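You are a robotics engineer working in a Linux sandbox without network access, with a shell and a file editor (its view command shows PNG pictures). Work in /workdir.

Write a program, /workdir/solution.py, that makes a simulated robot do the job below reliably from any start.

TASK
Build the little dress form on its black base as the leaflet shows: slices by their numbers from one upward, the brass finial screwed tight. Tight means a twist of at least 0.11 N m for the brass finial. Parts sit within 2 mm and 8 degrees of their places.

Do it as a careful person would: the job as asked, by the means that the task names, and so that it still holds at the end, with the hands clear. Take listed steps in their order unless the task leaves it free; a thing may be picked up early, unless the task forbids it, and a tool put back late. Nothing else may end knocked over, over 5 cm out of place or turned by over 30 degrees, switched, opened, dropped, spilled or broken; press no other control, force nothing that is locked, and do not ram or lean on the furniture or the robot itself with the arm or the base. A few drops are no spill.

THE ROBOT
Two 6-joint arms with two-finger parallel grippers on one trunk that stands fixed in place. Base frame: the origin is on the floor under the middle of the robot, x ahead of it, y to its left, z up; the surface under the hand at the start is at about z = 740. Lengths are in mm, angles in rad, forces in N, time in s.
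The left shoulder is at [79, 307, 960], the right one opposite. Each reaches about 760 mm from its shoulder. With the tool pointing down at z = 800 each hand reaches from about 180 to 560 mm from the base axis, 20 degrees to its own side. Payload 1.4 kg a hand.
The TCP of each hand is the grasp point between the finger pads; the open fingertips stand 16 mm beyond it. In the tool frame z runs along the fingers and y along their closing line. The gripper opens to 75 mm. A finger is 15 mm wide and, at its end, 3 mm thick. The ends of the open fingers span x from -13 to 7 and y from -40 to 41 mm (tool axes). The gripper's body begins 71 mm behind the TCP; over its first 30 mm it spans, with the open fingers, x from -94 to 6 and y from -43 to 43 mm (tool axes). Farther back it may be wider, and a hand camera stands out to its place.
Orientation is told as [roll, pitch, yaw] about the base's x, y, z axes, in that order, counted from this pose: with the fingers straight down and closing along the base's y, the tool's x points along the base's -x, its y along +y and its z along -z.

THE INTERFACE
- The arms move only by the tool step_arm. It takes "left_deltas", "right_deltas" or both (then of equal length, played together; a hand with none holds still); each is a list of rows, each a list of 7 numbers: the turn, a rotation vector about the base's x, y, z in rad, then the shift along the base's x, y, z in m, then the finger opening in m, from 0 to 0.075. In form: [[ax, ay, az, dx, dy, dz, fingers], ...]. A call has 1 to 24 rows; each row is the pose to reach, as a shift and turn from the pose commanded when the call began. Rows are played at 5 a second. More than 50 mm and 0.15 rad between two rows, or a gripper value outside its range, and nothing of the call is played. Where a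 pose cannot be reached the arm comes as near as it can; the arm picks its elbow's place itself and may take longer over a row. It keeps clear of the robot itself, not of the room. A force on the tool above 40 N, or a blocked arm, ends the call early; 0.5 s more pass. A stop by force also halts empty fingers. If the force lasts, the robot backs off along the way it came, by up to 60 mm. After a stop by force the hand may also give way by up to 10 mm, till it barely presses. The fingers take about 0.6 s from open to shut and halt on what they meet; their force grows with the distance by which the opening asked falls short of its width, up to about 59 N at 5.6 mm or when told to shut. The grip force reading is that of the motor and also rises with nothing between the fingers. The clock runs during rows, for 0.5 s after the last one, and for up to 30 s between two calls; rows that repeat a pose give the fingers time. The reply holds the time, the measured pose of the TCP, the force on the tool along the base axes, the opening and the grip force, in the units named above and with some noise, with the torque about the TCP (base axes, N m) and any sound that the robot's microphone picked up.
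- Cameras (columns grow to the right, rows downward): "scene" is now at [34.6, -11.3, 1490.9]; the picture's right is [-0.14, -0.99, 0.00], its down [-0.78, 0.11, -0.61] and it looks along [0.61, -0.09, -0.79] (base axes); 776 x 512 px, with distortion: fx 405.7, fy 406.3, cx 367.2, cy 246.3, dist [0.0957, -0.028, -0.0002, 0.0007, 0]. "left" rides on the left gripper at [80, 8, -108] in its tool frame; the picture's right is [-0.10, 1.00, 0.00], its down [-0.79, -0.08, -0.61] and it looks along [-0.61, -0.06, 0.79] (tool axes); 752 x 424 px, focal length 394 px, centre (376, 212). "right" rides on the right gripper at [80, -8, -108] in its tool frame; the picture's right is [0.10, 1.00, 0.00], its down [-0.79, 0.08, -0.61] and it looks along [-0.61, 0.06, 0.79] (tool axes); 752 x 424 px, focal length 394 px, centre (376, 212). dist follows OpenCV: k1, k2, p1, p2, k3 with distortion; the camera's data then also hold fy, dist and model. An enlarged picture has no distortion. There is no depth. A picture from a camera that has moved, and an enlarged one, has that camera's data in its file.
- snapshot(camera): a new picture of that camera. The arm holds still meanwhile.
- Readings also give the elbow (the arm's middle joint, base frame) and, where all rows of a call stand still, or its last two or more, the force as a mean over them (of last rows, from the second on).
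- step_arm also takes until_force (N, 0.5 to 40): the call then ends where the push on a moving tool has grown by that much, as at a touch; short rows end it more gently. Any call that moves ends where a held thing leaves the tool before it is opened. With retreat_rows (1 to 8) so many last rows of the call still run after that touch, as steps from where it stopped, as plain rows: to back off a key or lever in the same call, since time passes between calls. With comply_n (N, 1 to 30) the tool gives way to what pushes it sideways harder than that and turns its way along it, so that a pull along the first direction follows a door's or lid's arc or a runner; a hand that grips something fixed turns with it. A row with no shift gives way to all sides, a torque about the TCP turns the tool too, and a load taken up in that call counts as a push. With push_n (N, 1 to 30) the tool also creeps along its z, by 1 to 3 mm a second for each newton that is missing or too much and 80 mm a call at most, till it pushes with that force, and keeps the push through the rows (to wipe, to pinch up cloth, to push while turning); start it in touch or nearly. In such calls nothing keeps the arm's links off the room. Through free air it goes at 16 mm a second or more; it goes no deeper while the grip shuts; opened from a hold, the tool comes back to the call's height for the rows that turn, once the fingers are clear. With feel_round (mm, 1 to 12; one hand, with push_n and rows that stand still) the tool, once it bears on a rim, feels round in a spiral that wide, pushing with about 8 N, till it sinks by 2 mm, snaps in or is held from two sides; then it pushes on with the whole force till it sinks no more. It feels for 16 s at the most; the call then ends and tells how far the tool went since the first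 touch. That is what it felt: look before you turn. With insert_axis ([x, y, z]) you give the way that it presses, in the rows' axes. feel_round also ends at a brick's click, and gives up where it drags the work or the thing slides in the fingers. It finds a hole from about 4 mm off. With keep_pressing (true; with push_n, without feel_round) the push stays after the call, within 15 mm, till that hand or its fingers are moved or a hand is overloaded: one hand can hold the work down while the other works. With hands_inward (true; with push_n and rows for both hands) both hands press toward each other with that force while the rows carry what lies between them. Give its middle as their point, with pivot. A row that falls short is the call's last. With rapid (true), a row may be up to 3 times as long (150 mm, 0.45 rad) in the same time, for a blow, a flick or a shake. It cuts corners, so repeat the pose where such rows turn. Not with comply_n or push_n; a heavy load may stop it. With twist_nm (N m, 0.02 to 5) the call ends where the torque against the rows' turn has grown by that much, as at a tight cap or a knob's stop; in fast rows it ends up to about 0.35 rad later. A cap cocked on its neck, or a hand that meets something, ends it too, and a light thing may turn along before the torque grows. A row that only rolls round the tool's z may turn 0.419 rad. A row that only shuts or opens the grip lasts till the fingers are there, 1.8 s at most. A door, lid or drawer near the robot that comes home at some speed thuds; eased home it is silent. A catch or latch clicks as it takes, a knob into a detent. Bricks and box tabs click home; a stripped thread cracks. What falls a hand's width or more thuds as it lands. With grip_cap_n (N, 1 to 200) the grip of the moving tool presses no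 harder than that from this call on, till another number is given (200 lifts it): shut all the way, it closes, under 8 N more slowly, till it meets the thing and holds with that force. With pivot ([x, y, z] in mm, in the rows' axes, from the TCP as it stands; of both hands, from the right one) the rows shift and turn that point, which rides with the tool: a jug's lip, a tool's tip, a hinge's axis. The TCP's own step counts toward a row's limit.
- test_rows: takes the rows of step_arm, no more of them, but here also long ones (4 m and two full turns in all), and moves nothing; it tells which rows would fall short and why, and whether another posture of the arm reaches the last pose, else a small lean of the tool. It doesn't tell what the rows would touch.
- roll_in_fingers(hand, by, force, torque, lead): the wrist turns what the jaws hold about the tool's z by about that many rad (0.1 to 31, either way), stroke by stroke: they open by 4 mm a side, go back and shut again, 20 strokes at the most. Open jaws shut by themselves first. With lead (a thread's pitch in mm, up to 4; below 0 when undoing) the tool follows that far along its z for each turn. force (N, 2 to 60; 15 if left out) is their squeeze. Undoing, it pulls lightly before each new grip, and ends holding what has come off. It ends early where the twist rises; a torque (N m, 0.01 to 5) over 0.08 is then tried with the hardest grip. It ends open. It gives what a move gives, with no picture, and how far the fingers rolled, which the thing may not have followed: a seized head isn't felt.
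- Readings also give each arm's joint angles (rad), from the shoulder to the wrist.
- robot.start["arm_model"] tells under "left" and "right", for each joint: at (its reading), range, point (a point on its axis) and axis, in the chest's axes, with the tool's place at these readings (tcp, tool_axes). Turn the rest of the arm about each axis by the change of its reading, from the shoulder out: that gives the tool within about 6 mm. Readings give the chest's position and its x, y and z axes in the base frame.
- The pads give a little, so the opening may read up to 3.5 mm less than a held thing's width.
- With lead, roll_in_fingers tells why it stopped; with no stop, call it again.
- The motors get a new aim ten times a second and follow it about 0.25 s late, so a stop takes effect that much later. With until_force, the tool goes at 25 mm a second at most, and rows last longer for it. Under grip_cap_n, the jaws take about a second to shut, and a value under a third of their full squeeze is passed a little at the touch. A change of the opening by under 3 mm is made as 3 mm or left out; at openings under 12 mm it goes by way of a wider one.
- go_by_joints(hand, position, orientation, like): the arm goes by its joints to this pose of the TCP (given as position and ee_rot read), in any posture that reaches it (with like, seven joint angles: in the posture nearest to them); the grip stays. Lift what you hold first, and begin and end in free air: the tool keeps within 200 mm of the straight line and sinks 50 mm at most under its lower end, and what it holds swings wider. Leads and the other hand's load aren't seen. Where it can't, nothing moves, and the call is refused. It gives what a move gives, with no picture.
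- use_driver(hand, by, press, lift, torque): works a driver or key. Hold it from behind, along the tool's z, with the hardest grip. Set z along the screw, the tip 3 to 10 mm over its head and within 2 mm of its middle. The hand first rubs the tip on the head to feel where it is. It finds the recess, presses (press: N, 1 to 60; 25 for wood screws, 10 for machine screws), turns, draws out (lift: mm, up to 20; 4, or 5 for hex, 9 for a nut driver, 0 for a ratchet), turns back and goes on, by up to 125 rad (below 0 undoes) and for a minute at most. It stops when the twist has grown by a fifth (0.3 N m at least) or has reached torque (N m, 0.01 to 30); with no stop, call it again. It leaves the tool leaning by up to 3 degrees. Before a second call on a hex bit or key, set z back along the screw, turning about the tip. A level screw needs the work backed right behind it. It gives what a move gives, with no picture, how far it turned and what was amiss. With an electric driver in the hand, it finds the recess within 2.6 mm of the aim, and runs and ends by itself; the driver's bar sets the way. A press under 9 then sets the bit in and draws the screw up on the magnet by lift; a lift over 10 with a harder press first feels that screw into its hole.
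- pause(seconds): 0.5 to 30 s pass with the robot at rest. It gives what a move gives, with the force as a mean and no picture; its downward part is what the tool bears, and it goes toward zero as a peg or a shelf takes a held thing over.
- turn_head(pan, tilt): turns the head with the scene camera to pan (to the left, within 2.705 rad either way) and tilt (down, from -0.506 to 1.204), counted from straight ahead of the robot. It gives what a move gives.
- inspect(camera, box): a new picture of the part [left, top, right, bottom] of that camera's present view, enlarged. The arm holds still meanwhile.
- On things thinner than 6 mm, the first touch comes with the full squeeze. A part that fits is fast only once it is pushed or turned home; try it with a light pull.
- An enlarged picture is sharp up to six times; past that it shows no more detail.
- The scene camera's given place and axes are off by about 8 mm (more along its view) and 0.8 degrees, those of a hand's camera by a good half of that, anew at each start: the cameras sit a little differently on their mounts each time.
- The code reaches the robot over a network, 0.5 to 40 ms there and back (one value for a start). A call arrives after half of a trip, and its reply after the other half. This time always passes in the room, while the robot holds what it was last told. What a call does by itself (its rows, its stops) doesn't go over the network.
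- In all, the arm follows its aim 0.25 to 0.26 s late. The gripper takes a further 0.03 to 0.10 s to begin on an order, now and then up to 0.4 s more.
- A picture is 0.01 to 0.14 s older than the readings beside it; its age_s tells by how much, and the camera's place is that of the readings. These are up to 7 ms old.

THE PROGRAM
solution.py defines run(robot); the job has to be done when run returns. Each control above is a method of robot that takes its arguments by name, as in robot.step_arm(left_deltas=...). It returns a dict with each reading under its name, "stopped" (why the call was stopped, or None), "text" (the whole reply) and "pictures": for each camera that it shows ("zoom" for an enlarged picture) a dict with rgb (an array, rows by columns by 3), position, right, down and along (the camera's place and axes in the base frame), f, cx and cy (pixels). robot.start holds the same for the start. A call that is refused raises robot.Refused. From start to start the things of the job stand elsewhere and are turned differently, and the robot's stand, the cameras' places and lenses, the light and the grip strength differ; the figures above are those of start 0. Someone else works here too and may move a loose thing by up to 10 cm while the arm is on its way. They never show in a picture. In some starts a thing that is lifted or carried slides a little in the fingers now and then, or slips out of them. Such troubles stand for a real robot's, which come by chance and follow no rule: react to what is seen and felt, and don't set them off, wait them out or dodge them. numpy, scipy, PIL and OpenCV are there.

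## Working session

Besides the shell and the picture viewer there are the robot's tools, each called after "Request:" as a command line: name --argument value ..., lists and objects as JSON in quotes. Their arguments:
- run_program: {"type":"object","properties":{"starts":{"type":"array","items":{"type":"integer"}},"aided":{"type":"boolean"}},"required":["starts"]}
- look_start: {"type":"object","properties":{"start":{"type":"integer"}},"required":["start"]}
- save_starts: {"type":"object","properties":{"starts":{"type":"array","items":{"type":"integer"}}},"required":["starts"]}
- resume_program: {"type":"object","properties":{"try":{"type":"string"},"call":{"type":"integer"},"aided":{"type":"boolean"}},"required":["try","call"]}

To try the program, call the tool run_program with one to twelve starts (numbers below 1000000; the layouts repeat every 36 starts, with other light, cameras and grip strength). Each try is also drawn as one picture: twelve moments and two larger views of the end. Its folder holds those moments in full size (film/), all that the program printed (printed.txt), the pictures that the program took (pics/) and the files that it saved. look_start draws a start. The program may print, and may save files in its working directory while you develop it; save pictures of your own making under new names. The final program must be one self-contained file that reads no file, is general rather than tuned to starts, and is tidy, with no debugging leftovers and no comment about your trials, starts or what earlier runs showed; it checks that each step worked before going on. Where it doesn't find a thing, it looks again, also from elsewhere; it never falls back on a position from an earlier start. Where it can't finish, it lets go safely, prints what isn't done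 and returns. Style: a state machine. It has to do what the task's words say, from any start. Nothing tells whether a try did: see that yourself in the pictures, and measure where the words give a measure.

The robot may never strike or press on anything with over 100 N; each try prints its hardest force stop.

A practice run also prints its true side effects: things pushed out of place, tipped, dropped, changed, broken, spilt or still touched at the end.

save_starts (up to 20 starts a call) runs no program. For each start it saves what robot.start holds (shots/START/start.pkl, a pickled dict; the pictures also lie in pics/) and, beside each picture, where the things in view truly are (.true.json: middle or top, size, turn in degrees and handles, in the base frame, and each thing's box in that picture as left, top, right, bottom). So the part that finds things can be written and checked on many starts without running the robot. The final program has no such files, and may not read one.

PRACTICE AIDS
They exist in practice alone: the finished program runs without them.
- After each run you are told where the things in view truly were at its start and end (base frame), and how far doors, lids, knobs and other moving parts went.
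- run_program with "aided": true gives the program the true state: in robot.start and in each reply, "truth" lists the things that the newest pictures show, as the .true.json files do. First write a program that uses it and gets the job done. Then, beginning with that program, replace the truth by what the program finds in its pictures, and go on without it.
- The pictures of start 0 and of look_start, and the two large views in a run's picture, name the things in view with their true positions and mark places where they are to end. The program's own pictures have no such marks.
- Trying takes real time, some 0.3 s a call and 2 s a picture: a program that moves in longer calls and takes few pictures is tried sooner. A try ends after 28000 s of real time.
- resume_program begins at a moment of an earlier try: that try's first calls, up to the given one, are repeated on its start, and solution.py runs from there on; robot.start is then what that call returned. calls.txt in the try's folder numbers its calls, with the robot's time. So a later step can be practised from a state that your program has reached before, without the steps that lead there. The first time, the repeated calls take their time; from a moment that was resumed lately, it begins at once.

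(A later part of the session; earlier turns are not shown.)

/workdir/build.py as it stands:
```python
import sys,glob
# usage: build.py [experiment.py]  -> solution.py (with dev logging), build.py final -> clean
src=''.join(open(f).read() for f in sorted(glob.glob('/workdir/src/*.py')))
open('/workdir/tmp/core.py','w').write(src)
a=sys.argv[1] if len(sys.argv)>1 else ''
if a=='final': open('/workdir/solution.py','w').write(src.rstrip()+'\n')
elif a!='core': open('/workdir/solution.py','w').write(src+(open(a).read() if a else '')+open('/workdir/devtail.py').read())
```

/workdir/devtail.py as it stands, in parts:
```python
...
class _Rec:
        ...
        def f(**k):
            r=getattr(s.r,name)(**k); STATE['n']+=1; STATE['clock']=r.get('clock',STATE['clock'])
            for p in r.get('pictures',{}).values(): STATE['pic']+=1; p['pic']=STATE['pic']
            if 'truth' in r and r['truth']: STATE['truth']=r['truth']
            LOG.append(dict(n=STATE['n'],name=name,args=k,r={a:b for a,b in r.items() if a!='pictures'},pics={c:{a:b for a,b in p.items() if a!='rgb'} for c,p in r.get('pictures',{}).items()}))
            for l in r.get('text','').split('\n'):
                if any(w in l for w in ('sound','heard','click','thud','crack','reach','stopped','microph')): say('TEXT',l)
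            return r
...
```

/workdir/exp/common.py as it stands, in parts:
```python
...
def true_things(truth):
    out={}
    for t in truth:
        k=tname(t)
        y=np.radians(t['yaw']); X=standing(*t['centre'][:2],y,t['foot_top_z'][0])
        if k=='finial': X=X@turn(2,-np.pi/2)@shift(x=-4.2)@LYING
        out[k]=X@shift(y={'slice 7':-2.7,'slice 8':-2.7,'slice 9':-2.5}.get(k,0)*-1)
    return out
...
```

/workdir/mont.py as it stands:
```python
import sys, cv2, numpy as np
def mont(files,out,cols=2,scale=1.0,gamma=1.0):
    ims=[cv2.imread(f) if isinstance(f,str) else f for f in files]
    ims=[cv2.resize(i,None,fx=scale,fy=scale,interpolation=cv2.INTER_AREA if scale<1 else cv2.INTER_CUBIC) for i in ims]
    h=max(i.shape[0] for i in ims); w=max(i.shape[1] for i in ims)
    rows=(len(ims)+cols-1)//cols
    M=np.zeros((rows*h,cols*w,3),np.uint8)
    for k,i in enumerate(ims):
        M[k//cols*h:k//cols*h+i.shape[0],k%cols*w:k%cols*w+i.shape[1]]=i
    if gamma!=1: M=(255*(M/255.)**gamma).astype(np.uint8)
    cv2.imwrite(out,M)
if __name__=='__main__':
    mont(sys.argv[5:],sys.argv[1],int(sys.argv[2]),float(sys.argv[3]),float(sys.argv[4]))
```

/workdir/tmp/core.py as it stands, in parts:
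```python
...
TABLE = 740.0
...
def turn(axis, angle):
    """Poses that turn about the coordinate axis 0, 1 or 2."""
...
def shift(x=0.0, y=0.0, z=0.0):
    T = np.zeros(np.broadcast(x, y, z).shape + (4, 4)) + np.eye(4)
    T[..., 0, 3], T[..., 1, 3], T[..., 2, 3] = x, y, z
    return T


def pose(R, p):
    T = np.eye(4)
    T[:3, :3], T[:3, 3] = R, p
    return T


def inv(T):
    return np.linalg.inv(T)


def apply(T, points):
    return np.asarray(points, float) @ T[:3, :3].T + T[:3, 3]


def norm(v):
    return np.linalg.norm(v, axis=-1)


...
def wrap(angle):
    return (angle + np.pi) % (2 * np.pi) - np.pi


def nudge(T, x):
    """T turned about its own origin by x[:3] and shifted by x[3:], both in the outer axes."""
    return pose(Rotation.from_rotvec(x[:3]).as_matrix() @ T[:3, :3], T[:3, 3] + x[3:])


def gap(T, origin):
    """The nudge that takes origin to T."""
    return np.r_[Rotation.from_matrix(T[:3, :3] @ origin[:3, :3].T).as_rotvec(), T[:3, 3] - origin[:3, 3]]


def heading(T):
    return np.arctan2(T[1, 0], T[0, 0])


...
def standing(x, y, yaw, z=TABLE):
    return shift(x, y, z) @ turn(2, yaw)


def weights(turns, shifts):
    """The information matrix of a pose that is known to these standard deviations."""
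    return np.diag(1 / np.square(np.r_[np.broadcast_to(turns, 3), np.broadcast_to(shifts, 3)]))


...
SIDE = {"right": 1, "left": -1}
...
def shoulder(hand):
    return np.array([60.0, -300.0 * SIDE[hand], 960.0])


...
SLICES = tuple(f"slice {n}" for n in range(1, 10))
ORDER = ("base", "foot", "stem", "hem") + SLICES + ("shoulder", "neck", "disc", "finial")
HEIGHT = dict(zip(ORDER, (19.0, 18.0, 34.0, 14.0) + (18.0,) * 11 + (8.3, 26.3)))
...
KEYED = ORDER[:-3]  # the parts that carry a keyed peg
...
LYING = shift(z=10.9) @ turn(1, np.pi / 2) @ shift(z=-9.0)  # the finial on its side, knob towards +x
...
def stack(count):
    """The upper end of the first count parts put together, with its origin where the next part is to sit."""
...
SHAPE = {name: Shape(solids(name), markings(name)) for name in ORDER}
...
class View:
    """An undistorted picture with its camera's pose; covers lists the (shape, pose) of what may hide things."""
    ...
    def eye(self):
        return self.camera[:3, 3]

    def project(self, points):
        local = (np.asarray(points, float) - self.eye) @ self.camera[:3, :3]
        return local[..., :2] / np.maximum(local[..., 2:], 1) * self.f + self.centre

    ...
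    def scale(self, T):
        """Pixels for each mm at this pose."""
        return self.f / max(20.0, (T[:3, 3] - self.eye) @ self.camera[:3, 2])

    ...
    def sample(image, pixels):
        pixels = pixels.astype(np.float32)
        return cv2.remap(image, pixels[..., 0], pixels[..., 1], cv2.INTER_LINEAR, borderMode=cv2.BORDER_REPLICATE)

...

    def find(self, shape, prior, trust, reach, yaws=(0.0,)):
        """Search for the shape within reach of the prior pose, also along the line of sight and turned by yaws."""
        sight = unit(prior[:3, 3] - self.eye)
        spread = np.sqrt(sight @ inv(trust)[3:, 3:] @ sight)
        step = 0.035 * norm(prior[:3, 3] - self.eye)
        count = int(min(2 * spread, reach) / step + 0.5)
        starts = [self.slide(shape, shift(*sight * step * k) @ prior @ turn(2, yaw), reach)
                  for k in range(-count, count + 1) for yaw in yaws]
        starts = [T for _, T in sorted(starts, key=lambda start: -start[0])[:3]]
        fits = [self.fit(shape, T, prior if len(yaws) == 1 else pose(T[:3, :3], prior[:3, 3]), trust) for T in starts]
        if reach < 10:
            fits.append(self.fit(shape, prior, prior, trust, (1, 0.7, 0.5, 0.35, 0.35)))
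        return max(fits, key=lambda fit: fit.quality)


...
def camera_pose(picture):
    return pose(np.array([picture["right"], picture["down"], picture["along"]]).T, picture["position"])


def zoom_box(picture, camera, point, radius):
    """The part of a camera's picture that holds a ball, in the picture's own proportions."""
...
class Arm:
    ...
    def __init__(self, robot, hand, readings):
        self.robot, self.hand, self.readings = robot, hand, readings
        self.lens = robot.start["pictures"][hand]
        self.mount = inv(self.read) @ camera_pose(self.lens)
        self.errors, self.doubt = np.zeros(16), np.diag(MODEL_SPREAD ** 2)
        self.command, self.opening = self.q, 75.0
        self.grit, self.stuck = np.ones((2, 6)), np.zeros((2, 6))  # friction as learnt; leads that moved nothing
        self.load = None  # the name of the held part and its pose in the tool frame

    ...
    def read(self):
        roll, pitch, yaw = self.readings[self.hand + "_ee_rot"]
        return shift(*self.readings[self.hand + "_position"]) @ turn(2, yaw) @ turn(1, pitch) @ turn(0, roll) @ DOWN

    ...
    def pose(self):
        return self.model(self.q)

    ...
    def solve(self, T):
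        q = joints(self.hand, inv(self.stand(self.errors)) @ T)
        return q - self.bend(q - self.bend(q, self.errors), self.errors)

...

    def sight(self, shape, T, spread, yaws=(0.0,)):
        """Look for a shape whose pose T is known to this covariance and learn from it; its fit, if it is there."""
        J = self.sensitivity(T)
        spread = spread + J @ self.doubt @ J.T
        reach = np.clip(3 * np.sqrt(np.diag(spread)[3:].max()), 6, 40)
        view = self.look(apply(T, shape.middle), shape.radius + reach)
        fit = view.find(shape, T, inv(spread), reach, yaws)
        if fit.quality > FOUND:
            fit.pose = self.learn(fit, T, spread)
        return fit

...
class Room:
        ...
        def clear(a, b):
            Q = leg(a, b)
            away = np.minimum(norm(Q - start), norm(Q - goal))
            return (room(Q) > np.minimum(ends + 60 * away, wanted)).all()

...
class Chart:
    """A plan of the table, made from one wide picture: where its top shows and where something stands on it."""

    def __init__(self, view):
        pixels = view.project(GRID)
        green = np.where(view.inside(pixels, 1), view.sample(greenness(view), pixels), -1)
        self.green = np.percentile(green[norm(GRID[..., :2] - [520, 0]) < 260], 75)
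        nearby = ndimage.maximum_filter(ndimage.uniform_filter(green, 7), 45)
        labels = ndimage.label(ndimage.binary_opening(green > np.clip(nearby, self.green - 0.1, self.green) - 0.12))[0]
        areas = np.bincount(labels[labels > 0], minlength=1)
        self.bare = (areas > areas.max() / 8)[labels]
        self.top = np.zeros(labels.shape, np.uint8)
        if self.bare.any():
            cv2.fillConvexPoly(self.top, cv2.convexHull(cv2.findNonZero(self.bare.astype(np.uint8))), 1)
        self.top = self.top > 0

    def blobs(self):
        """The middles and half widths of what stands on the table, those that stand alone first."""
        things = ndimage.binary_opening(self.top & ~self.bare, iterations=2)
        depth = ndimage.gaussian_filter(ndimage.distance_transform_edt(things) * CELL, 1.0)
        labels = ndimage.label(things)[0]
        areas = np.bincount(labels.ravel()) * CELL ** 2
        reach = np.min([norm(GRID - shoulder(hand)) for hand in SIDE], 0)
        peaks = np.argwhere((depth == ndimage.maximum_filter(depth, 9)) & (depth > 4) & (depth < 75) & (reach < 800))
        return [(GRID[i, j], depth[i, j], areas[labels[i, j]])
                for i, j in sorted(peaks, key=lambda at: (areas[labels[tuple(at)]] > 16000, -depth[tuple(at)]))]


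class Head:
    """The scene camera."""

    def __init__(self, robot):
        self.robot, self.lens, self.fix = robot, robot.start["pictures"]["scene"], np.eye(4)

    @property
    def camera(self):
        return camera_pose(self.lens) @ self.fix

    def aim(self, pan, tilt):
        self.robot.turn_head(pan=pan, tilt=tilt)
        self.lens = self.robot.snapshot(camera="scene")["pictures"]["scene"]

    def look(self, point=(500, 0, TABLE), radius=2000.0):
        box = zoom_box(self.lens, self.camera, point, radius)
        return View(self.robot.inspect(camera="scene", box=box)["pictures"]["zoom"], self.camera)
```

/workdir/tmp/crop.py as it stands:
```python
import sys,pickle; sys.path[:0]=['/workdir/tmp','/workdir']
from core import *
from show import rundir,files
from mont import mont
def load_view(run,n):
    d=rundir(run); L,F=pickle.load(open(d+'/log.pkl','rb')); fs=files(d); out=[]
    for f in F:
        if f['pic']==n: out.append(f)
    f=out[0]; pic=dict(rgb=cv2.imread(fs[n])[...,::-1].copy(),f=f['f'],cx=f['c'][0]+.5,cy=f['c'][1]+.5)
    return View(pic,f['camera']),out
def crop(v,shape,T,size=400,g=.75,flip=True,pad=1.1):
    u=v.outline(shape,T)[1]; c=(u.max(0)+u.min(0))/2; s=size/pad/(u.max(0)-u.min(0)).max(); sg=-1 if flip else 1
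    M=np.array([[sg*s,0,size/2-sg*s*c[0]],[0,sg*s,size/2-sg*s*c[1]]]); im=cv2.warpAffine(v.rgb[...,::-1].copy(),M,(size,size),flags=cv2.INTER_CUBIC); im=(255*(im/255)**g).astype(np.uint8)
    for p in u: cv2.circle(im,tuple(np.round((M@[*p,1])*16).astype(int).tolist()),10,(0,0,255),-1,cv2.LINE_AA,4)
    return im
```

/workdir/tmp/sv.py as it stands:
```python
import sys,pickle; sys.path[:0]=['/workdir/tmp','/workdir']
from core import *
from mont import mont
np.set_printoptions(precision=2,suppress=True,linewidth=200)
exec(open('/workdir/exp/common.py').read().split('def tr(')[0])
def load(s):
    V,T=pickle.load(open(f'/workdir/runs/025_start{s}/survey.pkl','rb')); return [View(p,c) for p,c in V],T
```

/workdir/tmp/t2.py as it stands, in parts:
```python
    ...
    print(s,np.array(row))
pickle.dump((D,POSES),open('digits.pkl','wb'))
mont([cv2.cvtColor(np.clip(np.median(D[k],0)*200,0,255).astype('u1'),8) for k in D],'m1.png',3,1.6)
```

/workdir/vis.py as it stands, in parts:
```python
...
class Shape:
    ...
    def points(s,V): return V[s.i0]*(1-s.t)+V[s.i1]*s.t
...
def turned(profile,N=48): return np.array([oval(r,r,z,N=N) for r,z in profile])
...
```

```bash
cd /workdir; python3 - <<'E'
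import re
p='src/c_view.py'; s=open(p).read()
s=s.replace('''    def find(self, shape, prior, trust, reach, yaws=(0.0,)):
        """Search for the shape within reach of the prior pose, also along the line of sight and turned by yaws."""''','''    def find(self, shape, prior, trust, reach, turns=(np.eye(4),)):
        """Search for the shape within reach of the prior pose, also along the line of sight and in several turns."""''')
s=s.replace('''@ prior @ turn(2, yaw), reach)
                  for k in range(-count, count + 1) for yaw in yaws]''','''@ prior @ turned, reach)
                  for k in range(-count, count + 1) for turned in turns]''')
s=s.replace("prior if len(yaws) == 1 else","prior if len(turns) == 1 else")
open(p,'w').write(s)
p='src/d_arm.py'; s=open(p).read()
s=s.replace("def sight(self, shape, T, spread, yaws=(0.0,)):","def sight(self, shape, T, spread, turns=(np.eye(4),)):").replace("reach, yaws)","reach, turns)")
open(p,'w').write(s)
E
cat > src/g_survey.py <<'E'
# ---------------------------------------------------------------- surveying the table with the scene camera

CELL = 3.0
GRID = np.stack(np.meshgrid(np.arange(150, 1100, CELL), np.arange(-1000, 1000, CELL), TABLE + 4, indexing="ij"), -1)[:, :, 0]
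ALL_ROUND = turn(2, np.radians(np.arange(0, 360, 15)))
RECOGNISED = 0.42  # the least score with which a part is taken for found
NUMERALS = (  # as printed on the slices: a bit for each square mm, a word for each row
    "070 0f0 3f0 770 670 070 070 070 070 070 070 070 070 070 7ff 7ff",
    "020 1fc 3fe 70e 70e 00e 00e 01c 078 0f0 1e0 3c0 380 780 7fe 7fe",
    "060 3fc 3fe 70e 20e 00e 01c 0f8 0fc 01e 00e 60e 70e 7fe 3fc 1f8",
    "010 03c 07c 07c 0dc 0dc 19c 39c 31c 61c e1f fff fff 01c 01c 01c",
    "3fc 3fe 3fc 300 700 700 7fc 7fe 78e 00f 007 007 70e 79e 3fc 0f0",
    "000 000 000 3e0 660 600 c00 fe0 e60 e30 630 666 3e6 000 000 000",
    "7fe 7ff 7fe 00e 00c 01c 038 038 070 070 0e0 0e0 0e0 1c0 1c0 1c0",
    "0f0 3fc 39e 70e 70e 70e 39c 1f8 3fc 70e 70e 706 70e 78e 3fc 0f0",
    "000 000 000 3c0 660 e60 c30 670 7f0 330 060 666 7c6 000 000 000")


def legibility(view, name, T):
    """How well the top of a slice at pose T shows its number on both sides of the peg."""
    ink = np.float32([[int(bit) for bit in f"{int(row, 16):012b}"] for row in NUMERALS[SLICES.index(name)].split()])
    x, y = np.meshgrid(np.arange(-28.5, 29), np.arange(9.5, -10, -1))
    face = view.sample(view.tones, view.project(apply(T, np.stack([x, y, 0 * x + HEIGHT[name]], -1)))).mean(2)
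    match = cv2.matchTemplate(-face, cv2.GaussianBlur(np.pad(ink, 1), (0, 0), 0.5), cv2.TM_CCOEFF_NORMED)
    return max(0.0, match[:, :3].max() + match[:, -3:].max()) / 2


def greenness(view):
    rgb = cv2.GaussianBlur(view.rgb.astype(np.float32), (0, 0), view.f / 1500 + 0.3) + 4
    return np.log(rgb[..., 1] / rgb[..., 0])


def silhouette(view, points):
    mask = np.zeros(view.rgb.shape[:2], np.uint8)
    return cv2.fillConvexPoly(mask, cv2.convexHull(view.project(points).round().astype(np.int32)), 1)


def resting(name):
    """A part's pose on the table when it is not turned."""
    return shift(z=TABLE) @ (LYING if name == "finial" else np.eye(4))


def laid_flat(name, T, eye):
    """The resting pose that looks most like T from the eye."""
    flat = turn(2, heading(T @ inv(resting(name)))) @ resting(name)
    middle, wanted = apply(T, SHAPE[name].middle), apply(flat, SHAPE[name].middle)
    return shift(*eye + (middle - eye) * (wanted[2] - eye[2]) / (middle[2] - eye[2]) - wanted) @ flat


def recognise(view, point, width, names):
    """For each part that might make a blob of this half width, its score and its pose."""
    green = greenness(view)
    thing = green < np.percentile(green, 80) - 0.13
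    found = {}
    for name in names:
        shape, rest = SHAPE[name], resting(name)
        if not width - 12 < np.ptp(shape.points[:, 1]) / 2 < 2 * width + 6:
            continue
        prior = laid_flat(name, shift(*point - apply(rest, shape.middle)) @ rest, view.eye)
        turns = inv(rest) @ ALL_ROUND[:1 if name in ("neck", "disc") else None] @ rest
        fit = view.find(shape, prior, weights([0.015, 0.015, 0.15], [8, 8, 6]), 8 + shape.radius / 3, turns)
        options = [(1.0, fit)]
        if name in KEYED:
            back = shift(*apply(fit.pose, shape.middle * [2, 2, 0]) - fit.pose[:3, 3]) @ fit.pose @ turn(2, np.pi)
            fits = fit, view.find(shape, back, weights([0.015, 0.015, 0.05], 5), 4)
            options = [(0.4 + 0.7 * legibility(view, name, fit.pose) if name in SLICES else 1.0, fit) for fit in fits]
        share, fit = max(options, key=lambda option: option[0] * option[1].quality)
        inside = silhouette(view, apply(fit.pose, shape.points))
        around = cv2.distanceTransform(1 - inside, cv2.DIST_L2, 3) < 5 * view.scale(fit.pose)
        overlap = (thing & (inside > 0)).sum() / max(1, (thing & around | (inside > 0)).sum())
        found[name] = share * np.sqrt(fit.quality) * overlap ** 2, fit.pose
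    return found


class Chart:
    """A plan of the table, made from one wide picture: where its top shows and where something stands on it."""

    def __init__(self, view):
        self.pixels = view.project(GRID)
        green = np.where(view.inside(self.pixels, 1), view.sample(greenness(view), self.pixels), -1)
        usual = np.percentile(green[norm(GRID[..., :2] - [520, 0]) < 260], 75)
        nearby = ndimage.maximum_filter(ndimage.uniform_filter(green, 7), 45)
        labels = ndimage.label(ndimage.binary_opening(green > np.clip(nearby, usual - 0.1, usual) - 0.12))[0]
        areas = np.bincount(labels[labels > 0], minlength=1)
        self.bare = (areas > areas.max() / 8)[labels]
        top = self.bare.astype(np.uint8)
        self.top = cv2.fillConvexPoly(top, cv2.convexHull(cv2.findNonZero(top)), 1) > 0 if top.any() else self.bare

    def blobs(self):
        """The middles and half widths of what stands on the table, those that stand alone first."""
        things = ndimage.binary_opening(self.top & ~self.bare, iterations=2)
        depth = ndimage.gaussian_filter(ndimage.distance_transform_edt(things) * CELL, 1.0)
        labels = ndimage.label(things)[0]
        areas = np.bincount(labels.ravel()) * CELL ** 2
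        reach = np.min([norm(GRID - shoulder(hand)) for hand in SIDE], 0)
        peaks = np.argwhere((depth == ndimage.maximum_filter(depth, 9)) & (depth > 4) & (depth < 75) & (reach < 800))
        return [(GRID[i, j], depth[i, j])
                for i, j in sorted(peaks, key=lambda at: (areas[labels[tuple(at)]] > 16000, -depth[tuple(at)]))]


class Head:
    """The scene camera."""

    def __init__(self, robot):
        self.robot, self.lens, self.fix = robot, robot.start["pictures"]["scene"], np.eye(4)

    @property
    def camera(self):
        return camera_pose(self.lens) @ self.fix

    def aim(self, pan, tilt):
        self.robot.turn_head(pan=pan, tilt=tilt)
        self.lens = self.robot.snapshot(camera="scene")["pictures"]["scene"]

    def look(self, point=(500, 0, TABLE), radius=2000.0):
        box = zoom_box(self.lens, self.camera, point, radius)
        return View(self.robot.inspect(camera="scene", box=box)["pictures"]["zoom"], self.camera)

    def search(self, names, wanted, covers):
        """Look at the blobs that covers (sets of points) leave unexplained till the wanted parts are found."""
        wide, views, found = self.look(), [], {}
        known = sum(silhouette(wide, points) for points in covers) + np.zeros(wide.rgb.shape[:2])
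        for point, width in Chart(wide).blobs()[:45]:
            if all(name in found and found[name][0] > 0.6 for name in wanted):
                break
            if known[tuple(wide.project(point)[::-1].round().astype(int).clip(0, wide.size[::-1] - 1))]:
                continue
            view = next((view for view in views
                         if view.inside(view.project(point), (1.5 * width + 18) * view.scale(shift(*point)))), None)
            if view is None:
                view = self.look(point, 70)
                views.append(view)
            scores = recognise(view, point, width, names)
            name = max(scores, key=lambda name: scores[name][0], default=None)
            if name and scores[name][0] > max(RECOGNISED, found.get(name, [0])[0]):
                found[name] = scores[name] + (view,)
                known += silhouette(wide, apply(scores[name][1], SHAPE[name].points))
        if len(found) > 8:
            self.level(found)
        return {name: laid_flat(name, self.camera @ inv(view.camera) @ T, self.camera[:3, 3])
                for name, (_, T, view) in found.items()}

    def level(self, found):
        """Correct the camera's height and lean so that the parts come out standing flat on the table."""
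        rows, vague = [0, 1, 5], weights(0.05, 30)
        total, pull = weights(0.014, 10)[np.ix_(rows, rows)], np.zeros(3)
        for name, (_, T, view) in found.items():
            fit = view.fit(SHAPE[name], T, T, vague, (0.8, 0.5, 0.35, 0.35))
            T = self.camera @ inv(view.camera) @ fit.pose
            x, y = T[:2, 3] - self.camera[:2, 3]
            flat = shift(*T[:2, 3]) @ turn(2, heading(T @ inv(resting(name)))) @ resting(name)
            flat[:2, 3] = T[:2, 3]
            rate = np.array([[1, 0, 0], [0, 1, 0], [y, -x, 1]])
            trust = inv(inv(fit.information / 4 + vague)[np.ix_(rows, rows)] + np.diag([0.005, 0.005, 2.0]) ** 2)
            total, pull = total + rate.T @ trust @ rate, pull + rate.T @ trust @ gap(flat, T)[rows]
        change = np.zeros(6)
        change[rows] = np.linalg.solve(total, pull)
        self.fix = inv(camera_pose(self.lens)) @ nudge(self.camera, change)


E
python3 build.py core; cd tmp; cat > t3.py <<'E'
from sv import *
import core,time
class H(Head):
    def __init__(s,V): s.V=V; s.fix=np.eye(4); c=V[0].camera; s.lens=dict(right=c[:3,0],down=c[:3,1],along=c[:3,2],position=c[:3,3])
    def look(s,point=None,radius=0):
        if point is None: return s.V[0]
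        return max(s.V[1:],key=lambda v:np.minimum(v.project(point),v.size-v.project(point)).min())
R=[]; _r=core.recognise
def rec(v,p,w,n):
    r=_r(v,p,w,n); R.append(sorted([(a,k) for k,(a,_) in r.items()])[::-1][:2]); return r
core.recognise=rec
for s in map(int,sys.argv[1:]):
    V,T=load(s); X=true_things(T.values()); h=H(V); t=time.time(); R.clear(); F=h.search(ORDER,ORDER,[])
    K=[k for k in X if k in F]; A=np.array([F[k][:2,3] for k in K]); B=np.array([X[k][:2,3] for k in K])
    a,b=A-A.mean(0),B-B.mean(0); th=np.arctan2((a[:,0]*b[:,1]-a[:,1]*b[:,0]).sum(),(a*b).sum()); e=a@turn(2,th)[:2,:2].T-b
    yaw={k:np.degrees(wrap(heading(F[k]@inv(resting(k)))+th-heading(X[k]@inv(resting(k))))) for k in K if k not in('neck','disc')}
    print(s,'miss',[k for k in ORDER if k not in F],'t%.0f'%(time.time()-t),'off',(A-B).mean(0).round(),'rot %.1f'%np.degrees(th),'res %.1f max %.1f'%(np.sqrt((e**2).mean()),norm(e).max()),'scale %.3f'%(norm(a).sum()/norm(b).sum()),'yaw',{k:round(v) for k,v in yaw.items() if abs(v)>3},'base',F['base'][:2,3].round(),np.degrees(heading(F['base'])+th).round() if 'base' in F else '')
    print('   ',' '.join('%s%s:%.0f/%.0f'%(r[0][1][0],r[0][1][-1],100*r[0][0],100*r[-1][0]*(len(r)>1)) for r in R if r))
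E
(python3 t3.py 0 1 2 3 4 5 > a.txt & python3 t3.py 6 7 8 9 10 11 > b.txt; wait; cat a.txt b.txt)
```

```text
0 miss ['finial'] t36 off [15.  1.] rot -0.7 res 0.7 max 2.1 scale 1.001 yaw {} base [ 511. -139.] -90.0
    be:68/0 s2:74/46 hm:74/30 s1:86/54 s8:71/40 s3:78/51 s6:76/36 s7:81/35 s9:84/47 s5:74/36 ft:75/23 s4:85/45 sr:81/32 ft:40/29 sm:79/23 nk:28/25 nk:32/31 nk:77/36 dc:71/25 fl:37/13
1 miss ['finial'] t34 off [-3.  8.] rot -0.3 res 0.8 max 1.7 scale 1.000 yaw {} base [492.  18.] -90.0
    be:70/0 s1:90/54 hm:75/27 s7:86/38 s2:80/50 s4:90/42 s8:73/51 s3:82/50 s9:85/45 s5:76/37 ft:82/28 s6:72/36 sr:83/29 sm:81/29 dc:31/27 nk:27/25 nk:80/23 dc:73/24 fl:29/23
2 miss ['finial'] t28 off [-7. 11.] rot 0.4 res 0.9 max 2.3 scale 1.002 yaw {} base [488.  20.] -87.0
    be:63/0 hm:70/24 s2:77/46 s7:80/34 s1:83/52 s8:76/53 s4:84/44 s9:80/42 ft:71/27 s6:72/37 s5:67/36 sr:77/31 s3:69/50 sm:70/29 sm:0/0 nk:76/26 dc:69/32 fl:25/18
3 miss [] t30 off [4. 4.] rot -0.2 res 0.8 max 2.3 scale 1.001 yaw {} base [549. -36.] -90.0
    be:75/0 s8:81/47 s4:91/45 s2:91/56 hm:80/29 s3:83/50 s1:87/59 s7:83/42 ft:78/21 s5:76/37 s9:86/41 s6:86/35 sr:84/32 sm:80/27 nk:86/32 dc:77/21 fl:42/14
4 miss [] t30 off [ 1. -7.] rot 0.3 res 0.8 max 2.0 scale 1.002 yaw {} base [396. 152.] -90.0
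    be:67/0 s1:89/55 s7:84/31 hm:75/29 s2:83/45 s3:81/53 s6:79/38 s8:71/44 s4:86/43 s5:71/38 s9:85/47 ft:76/30 sr:82/30 sm:76/25 nk:77/39 dc:75/30 fl:55/21 fl:51/0 fl:51/0
5 miss [] t45 off [ 3. -5.] rot 0.2 res 0.8 max 2.2 scale 1.002 yaw {} base [498. -95.] -79.0
    be:70/0 hm:76/30 s4:90/42 s8:80/46 s2:89/53 s3:85/51 s9:91/38 s1:87/52 s7:83/36 s6:86/37 s5:82/34 ft:83/32 sr:84/34 sm:80/27 sm:29/29 dc:31/29 dc:32/28 dc:31/27 dc:32/29 dc:31/29 sm:29/28 sm:30/27 dc:27/27 sm:28/26 nk:78/29 dc:82/21 fl:17/15 fl:45/16 be:46/0
6 miss ['finial'] t35 off [ -2. -13.] rot 0.8 res 0.7 max 1.5 scale 1.000 yaw {} base [ 491. -153.] 92.0
    be:60/0 hm:36/18 s1:90/65 s3:77/61 s8:75/48 s2:75/46 s7:83/33 s5:73/33 hm:72/32 s4:84/40 s9:86/44 s6:73/36 ft:71/23 sr:80/29 sm:81/29 nk:28/23 dc:31/29 nk:71/33 dc:73/24 fl:27/16
7 miss [] t36 off [-2. -0.] rot 0.1 res 0.7 max 2.5 scale 1.000 yaw {} base [393. -90.] -90.0
    be:75/0 be:20/0 s1:93/55 hm:79/32 s3:82/60 s8:76/44 s2:89/53 s4:84/40 s7:83/41 s6:87/37 s9:84/37 ft:71/31 s5:76/35 sr:70/32 sm:83/32 sm:30/27 dc:31/29 dc:79/41 nk:84/34 fl:57/20 fl:23/22
8 miss ['slice 7', 'finial'] t38 off [ -8. -10.] rot 0.1 res 0.8 max 2.5 scale 0.999 yaw {} base [ 437. -101.] 90.0
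    be:66/0 be:5/0 s1:76/50 s2:76/51 hm:69/29 s8:69/40 s3:73/51 s4:87/40 s6:76/37 s5:62/33 ft:73/22 dc:28/28 sm:28/25 s9:61/33 sm:70/30 sr:81/27 nk:69/27 fl:32/21 dc:68/31 sm:0/0 fl:0/0 fl:27/0 be:0/0 ft:28/27 sm:16/15 sr:22/16 sm:25/20 s1:0/0
9 miss [] t35 off [-11.  -2.] rot 0.1 res 0.8 max 2.4 scale 1.001 yaw {} base [ 434. -192.] -90.0
    be:71/0 s1:95/56 s8:73/43 s2:86/45 hm:82/30 s3:76/42 s7:82/41 s9:91/39 s4:86/45 s6:85/38 s5:79/37 ft:81/26 sr:79/32 sm:82/26 nk:26/26 dc:30/26 dc:78/20 nk:72/21 fl:46/17 be:59/0
10 miss [] t36 off [-13.  -6.] rot 0.5 res 0.6 max 1.8 scale 0.999 yaw {} base [431.   4.] 78.0
    be:59/0 s8:73/42 s1:90/58 s2:74/45 s7:92/37 hm:78/30 s3:82/66 s6:74/34 s4:89/43 s9:88/47 ft:74/22 s5:78/41 sr:77/25 sm:84/33 nk:33/32 nk:27/26 nk:33/28 nk:75/22 dc:77/22 fl:53/13
11 miss [] t35 off [-8. -9.] rot 0.7 res 0.7 max 2.4 scale 1.000 yaw {} base [ 437. -149.] -89.0
    be:72/0 s2:80/44 s3:80/47 s7:80/39 s8:80/53 s1:87/52 hm:80/32 s9:86/48 s6:76/42 s4:86/46 s5:71/36 ft:79/31 sr:83/30 sm:80/31 nk:28/26 dc:31/30 nk:78/40 dc:78/24 fl:47/14 sr:20/19 be:0/0
```

```bash
cd /workdir/tmp; cat > t4.py <<'E'
from sv import *
from crop import crop
ims=[]; D,POSES=pickle.load(open('digits.pkl','rb'))
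def best(V,p): return max(V[1:],key=lambda v:np.minimum(v.project(p),v.size-v.project(p)).min())
for s in (0,1,2,6,8,9):
    V,T=load(s); P=POSES[s,'finial']; v=best(V,P[:3,3]); m=apply(P,SHAPE['finial'].middle); p=v.eye+(m-v.eye)*(744-v.eye[2])/(m[2]-v.eye[2])
    sc,X=recognise(v,p,11,['finial'])['finial']; ims.append(crop(v,SHAPE['finial'],X,240,flip=False,pad=1.5))
    g=greenness(v); v.rgb=np.dstack([(g<np.percentile(g,80)-.13).astype('u1')*200]*3); ims.append(crop(v,SHAPE['finial'],X,240,flip=False,pad=1.5))
B={0:(511,-139),5:(498,-95),6:(491,-153),8:(437,-101),10:(431,4),2:(488,20)}
gx,gy=np.meshgrid(np.arange(-60,60,.5),np.arange(60,-60,-.5))
for s,b in B.items():
    V,T=load(s); X=standing(*b,-np.pi/2); v=best(V,X[:3,3]); f=v.find(SHAPE['base'],X,weights([.015,.015,.01],8),25)
    z=np.interp(np.hypot(gx,gy),[28,59],[18.6,9]); ims.append(v.sample(v.rgb,v.project(apply(f.pose,np.stack([gx,gy,z],-1))))[...,::-1])
mont(ims,'m2.png',6,1); a=cv2.imread('m2.png'); V,T=load(8); w=V[0].rgb[150:400,150:,::-1]; w=cv2.resize(w,None,fx=a.shape[1]/w.shape[1],fy=a.shape[1]/w.shape[1]); cv2.imwrite('m1.png',np.vstack([a,w[:,:a.shape[1]]]))
E
python3 t4.py
```

```text
(no output)
```

View /workdir/tmp/m1.png

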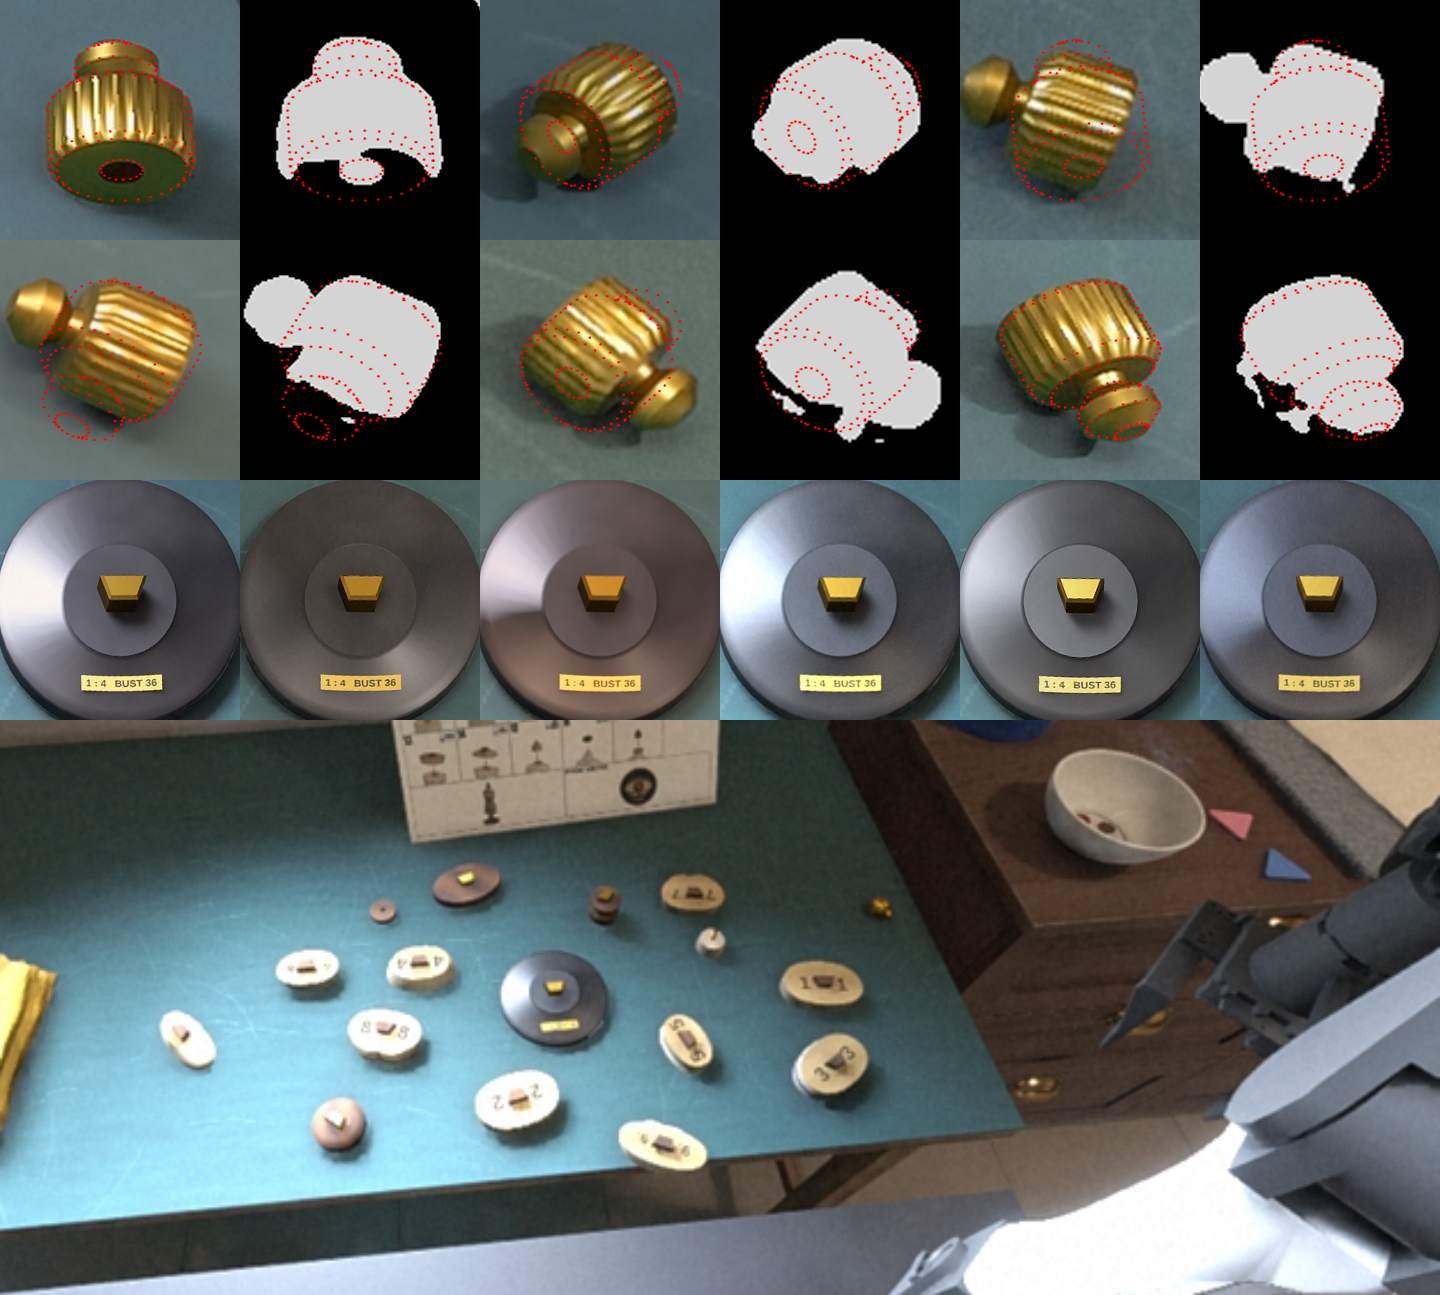

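```bash
cd /workdir; ls; wc -l src/*.py exp/*.py
```

```text
__pycache__
arm.py
ba.py
build.py
dev.py
devtail.py
exp
fba.py
jlog.py
kerr.py
kfit.py
kin.py
ld.py
lg.sh
mont.py
ov.py
pics
rep.py
runs
shots
show.py
shp.py
solution.py
src
start0
t1.py
tmp
tplan.py
tr.py
vis.py
  161 src/a_geometry.py
  159 src/b_shapes.py
  148 src/c_view.py
  250 src/d_arm.py
  285 src/e_plan.py
   49 src/f_gauge.py
  160 src/g_survey.py
  102 exp/common.py
    7 exp/e1.py
   10 exp/e10.py
   18 exp/e2.py
   15 exp/e3.py
    6 exp/e4.py
   33 exp/e5.py
   18 exp/e6.py
   21 exp/e7.py
   15 exp/e8.py
   15 exp/e9.py
   40 exp/scr.py
 1512 total
```

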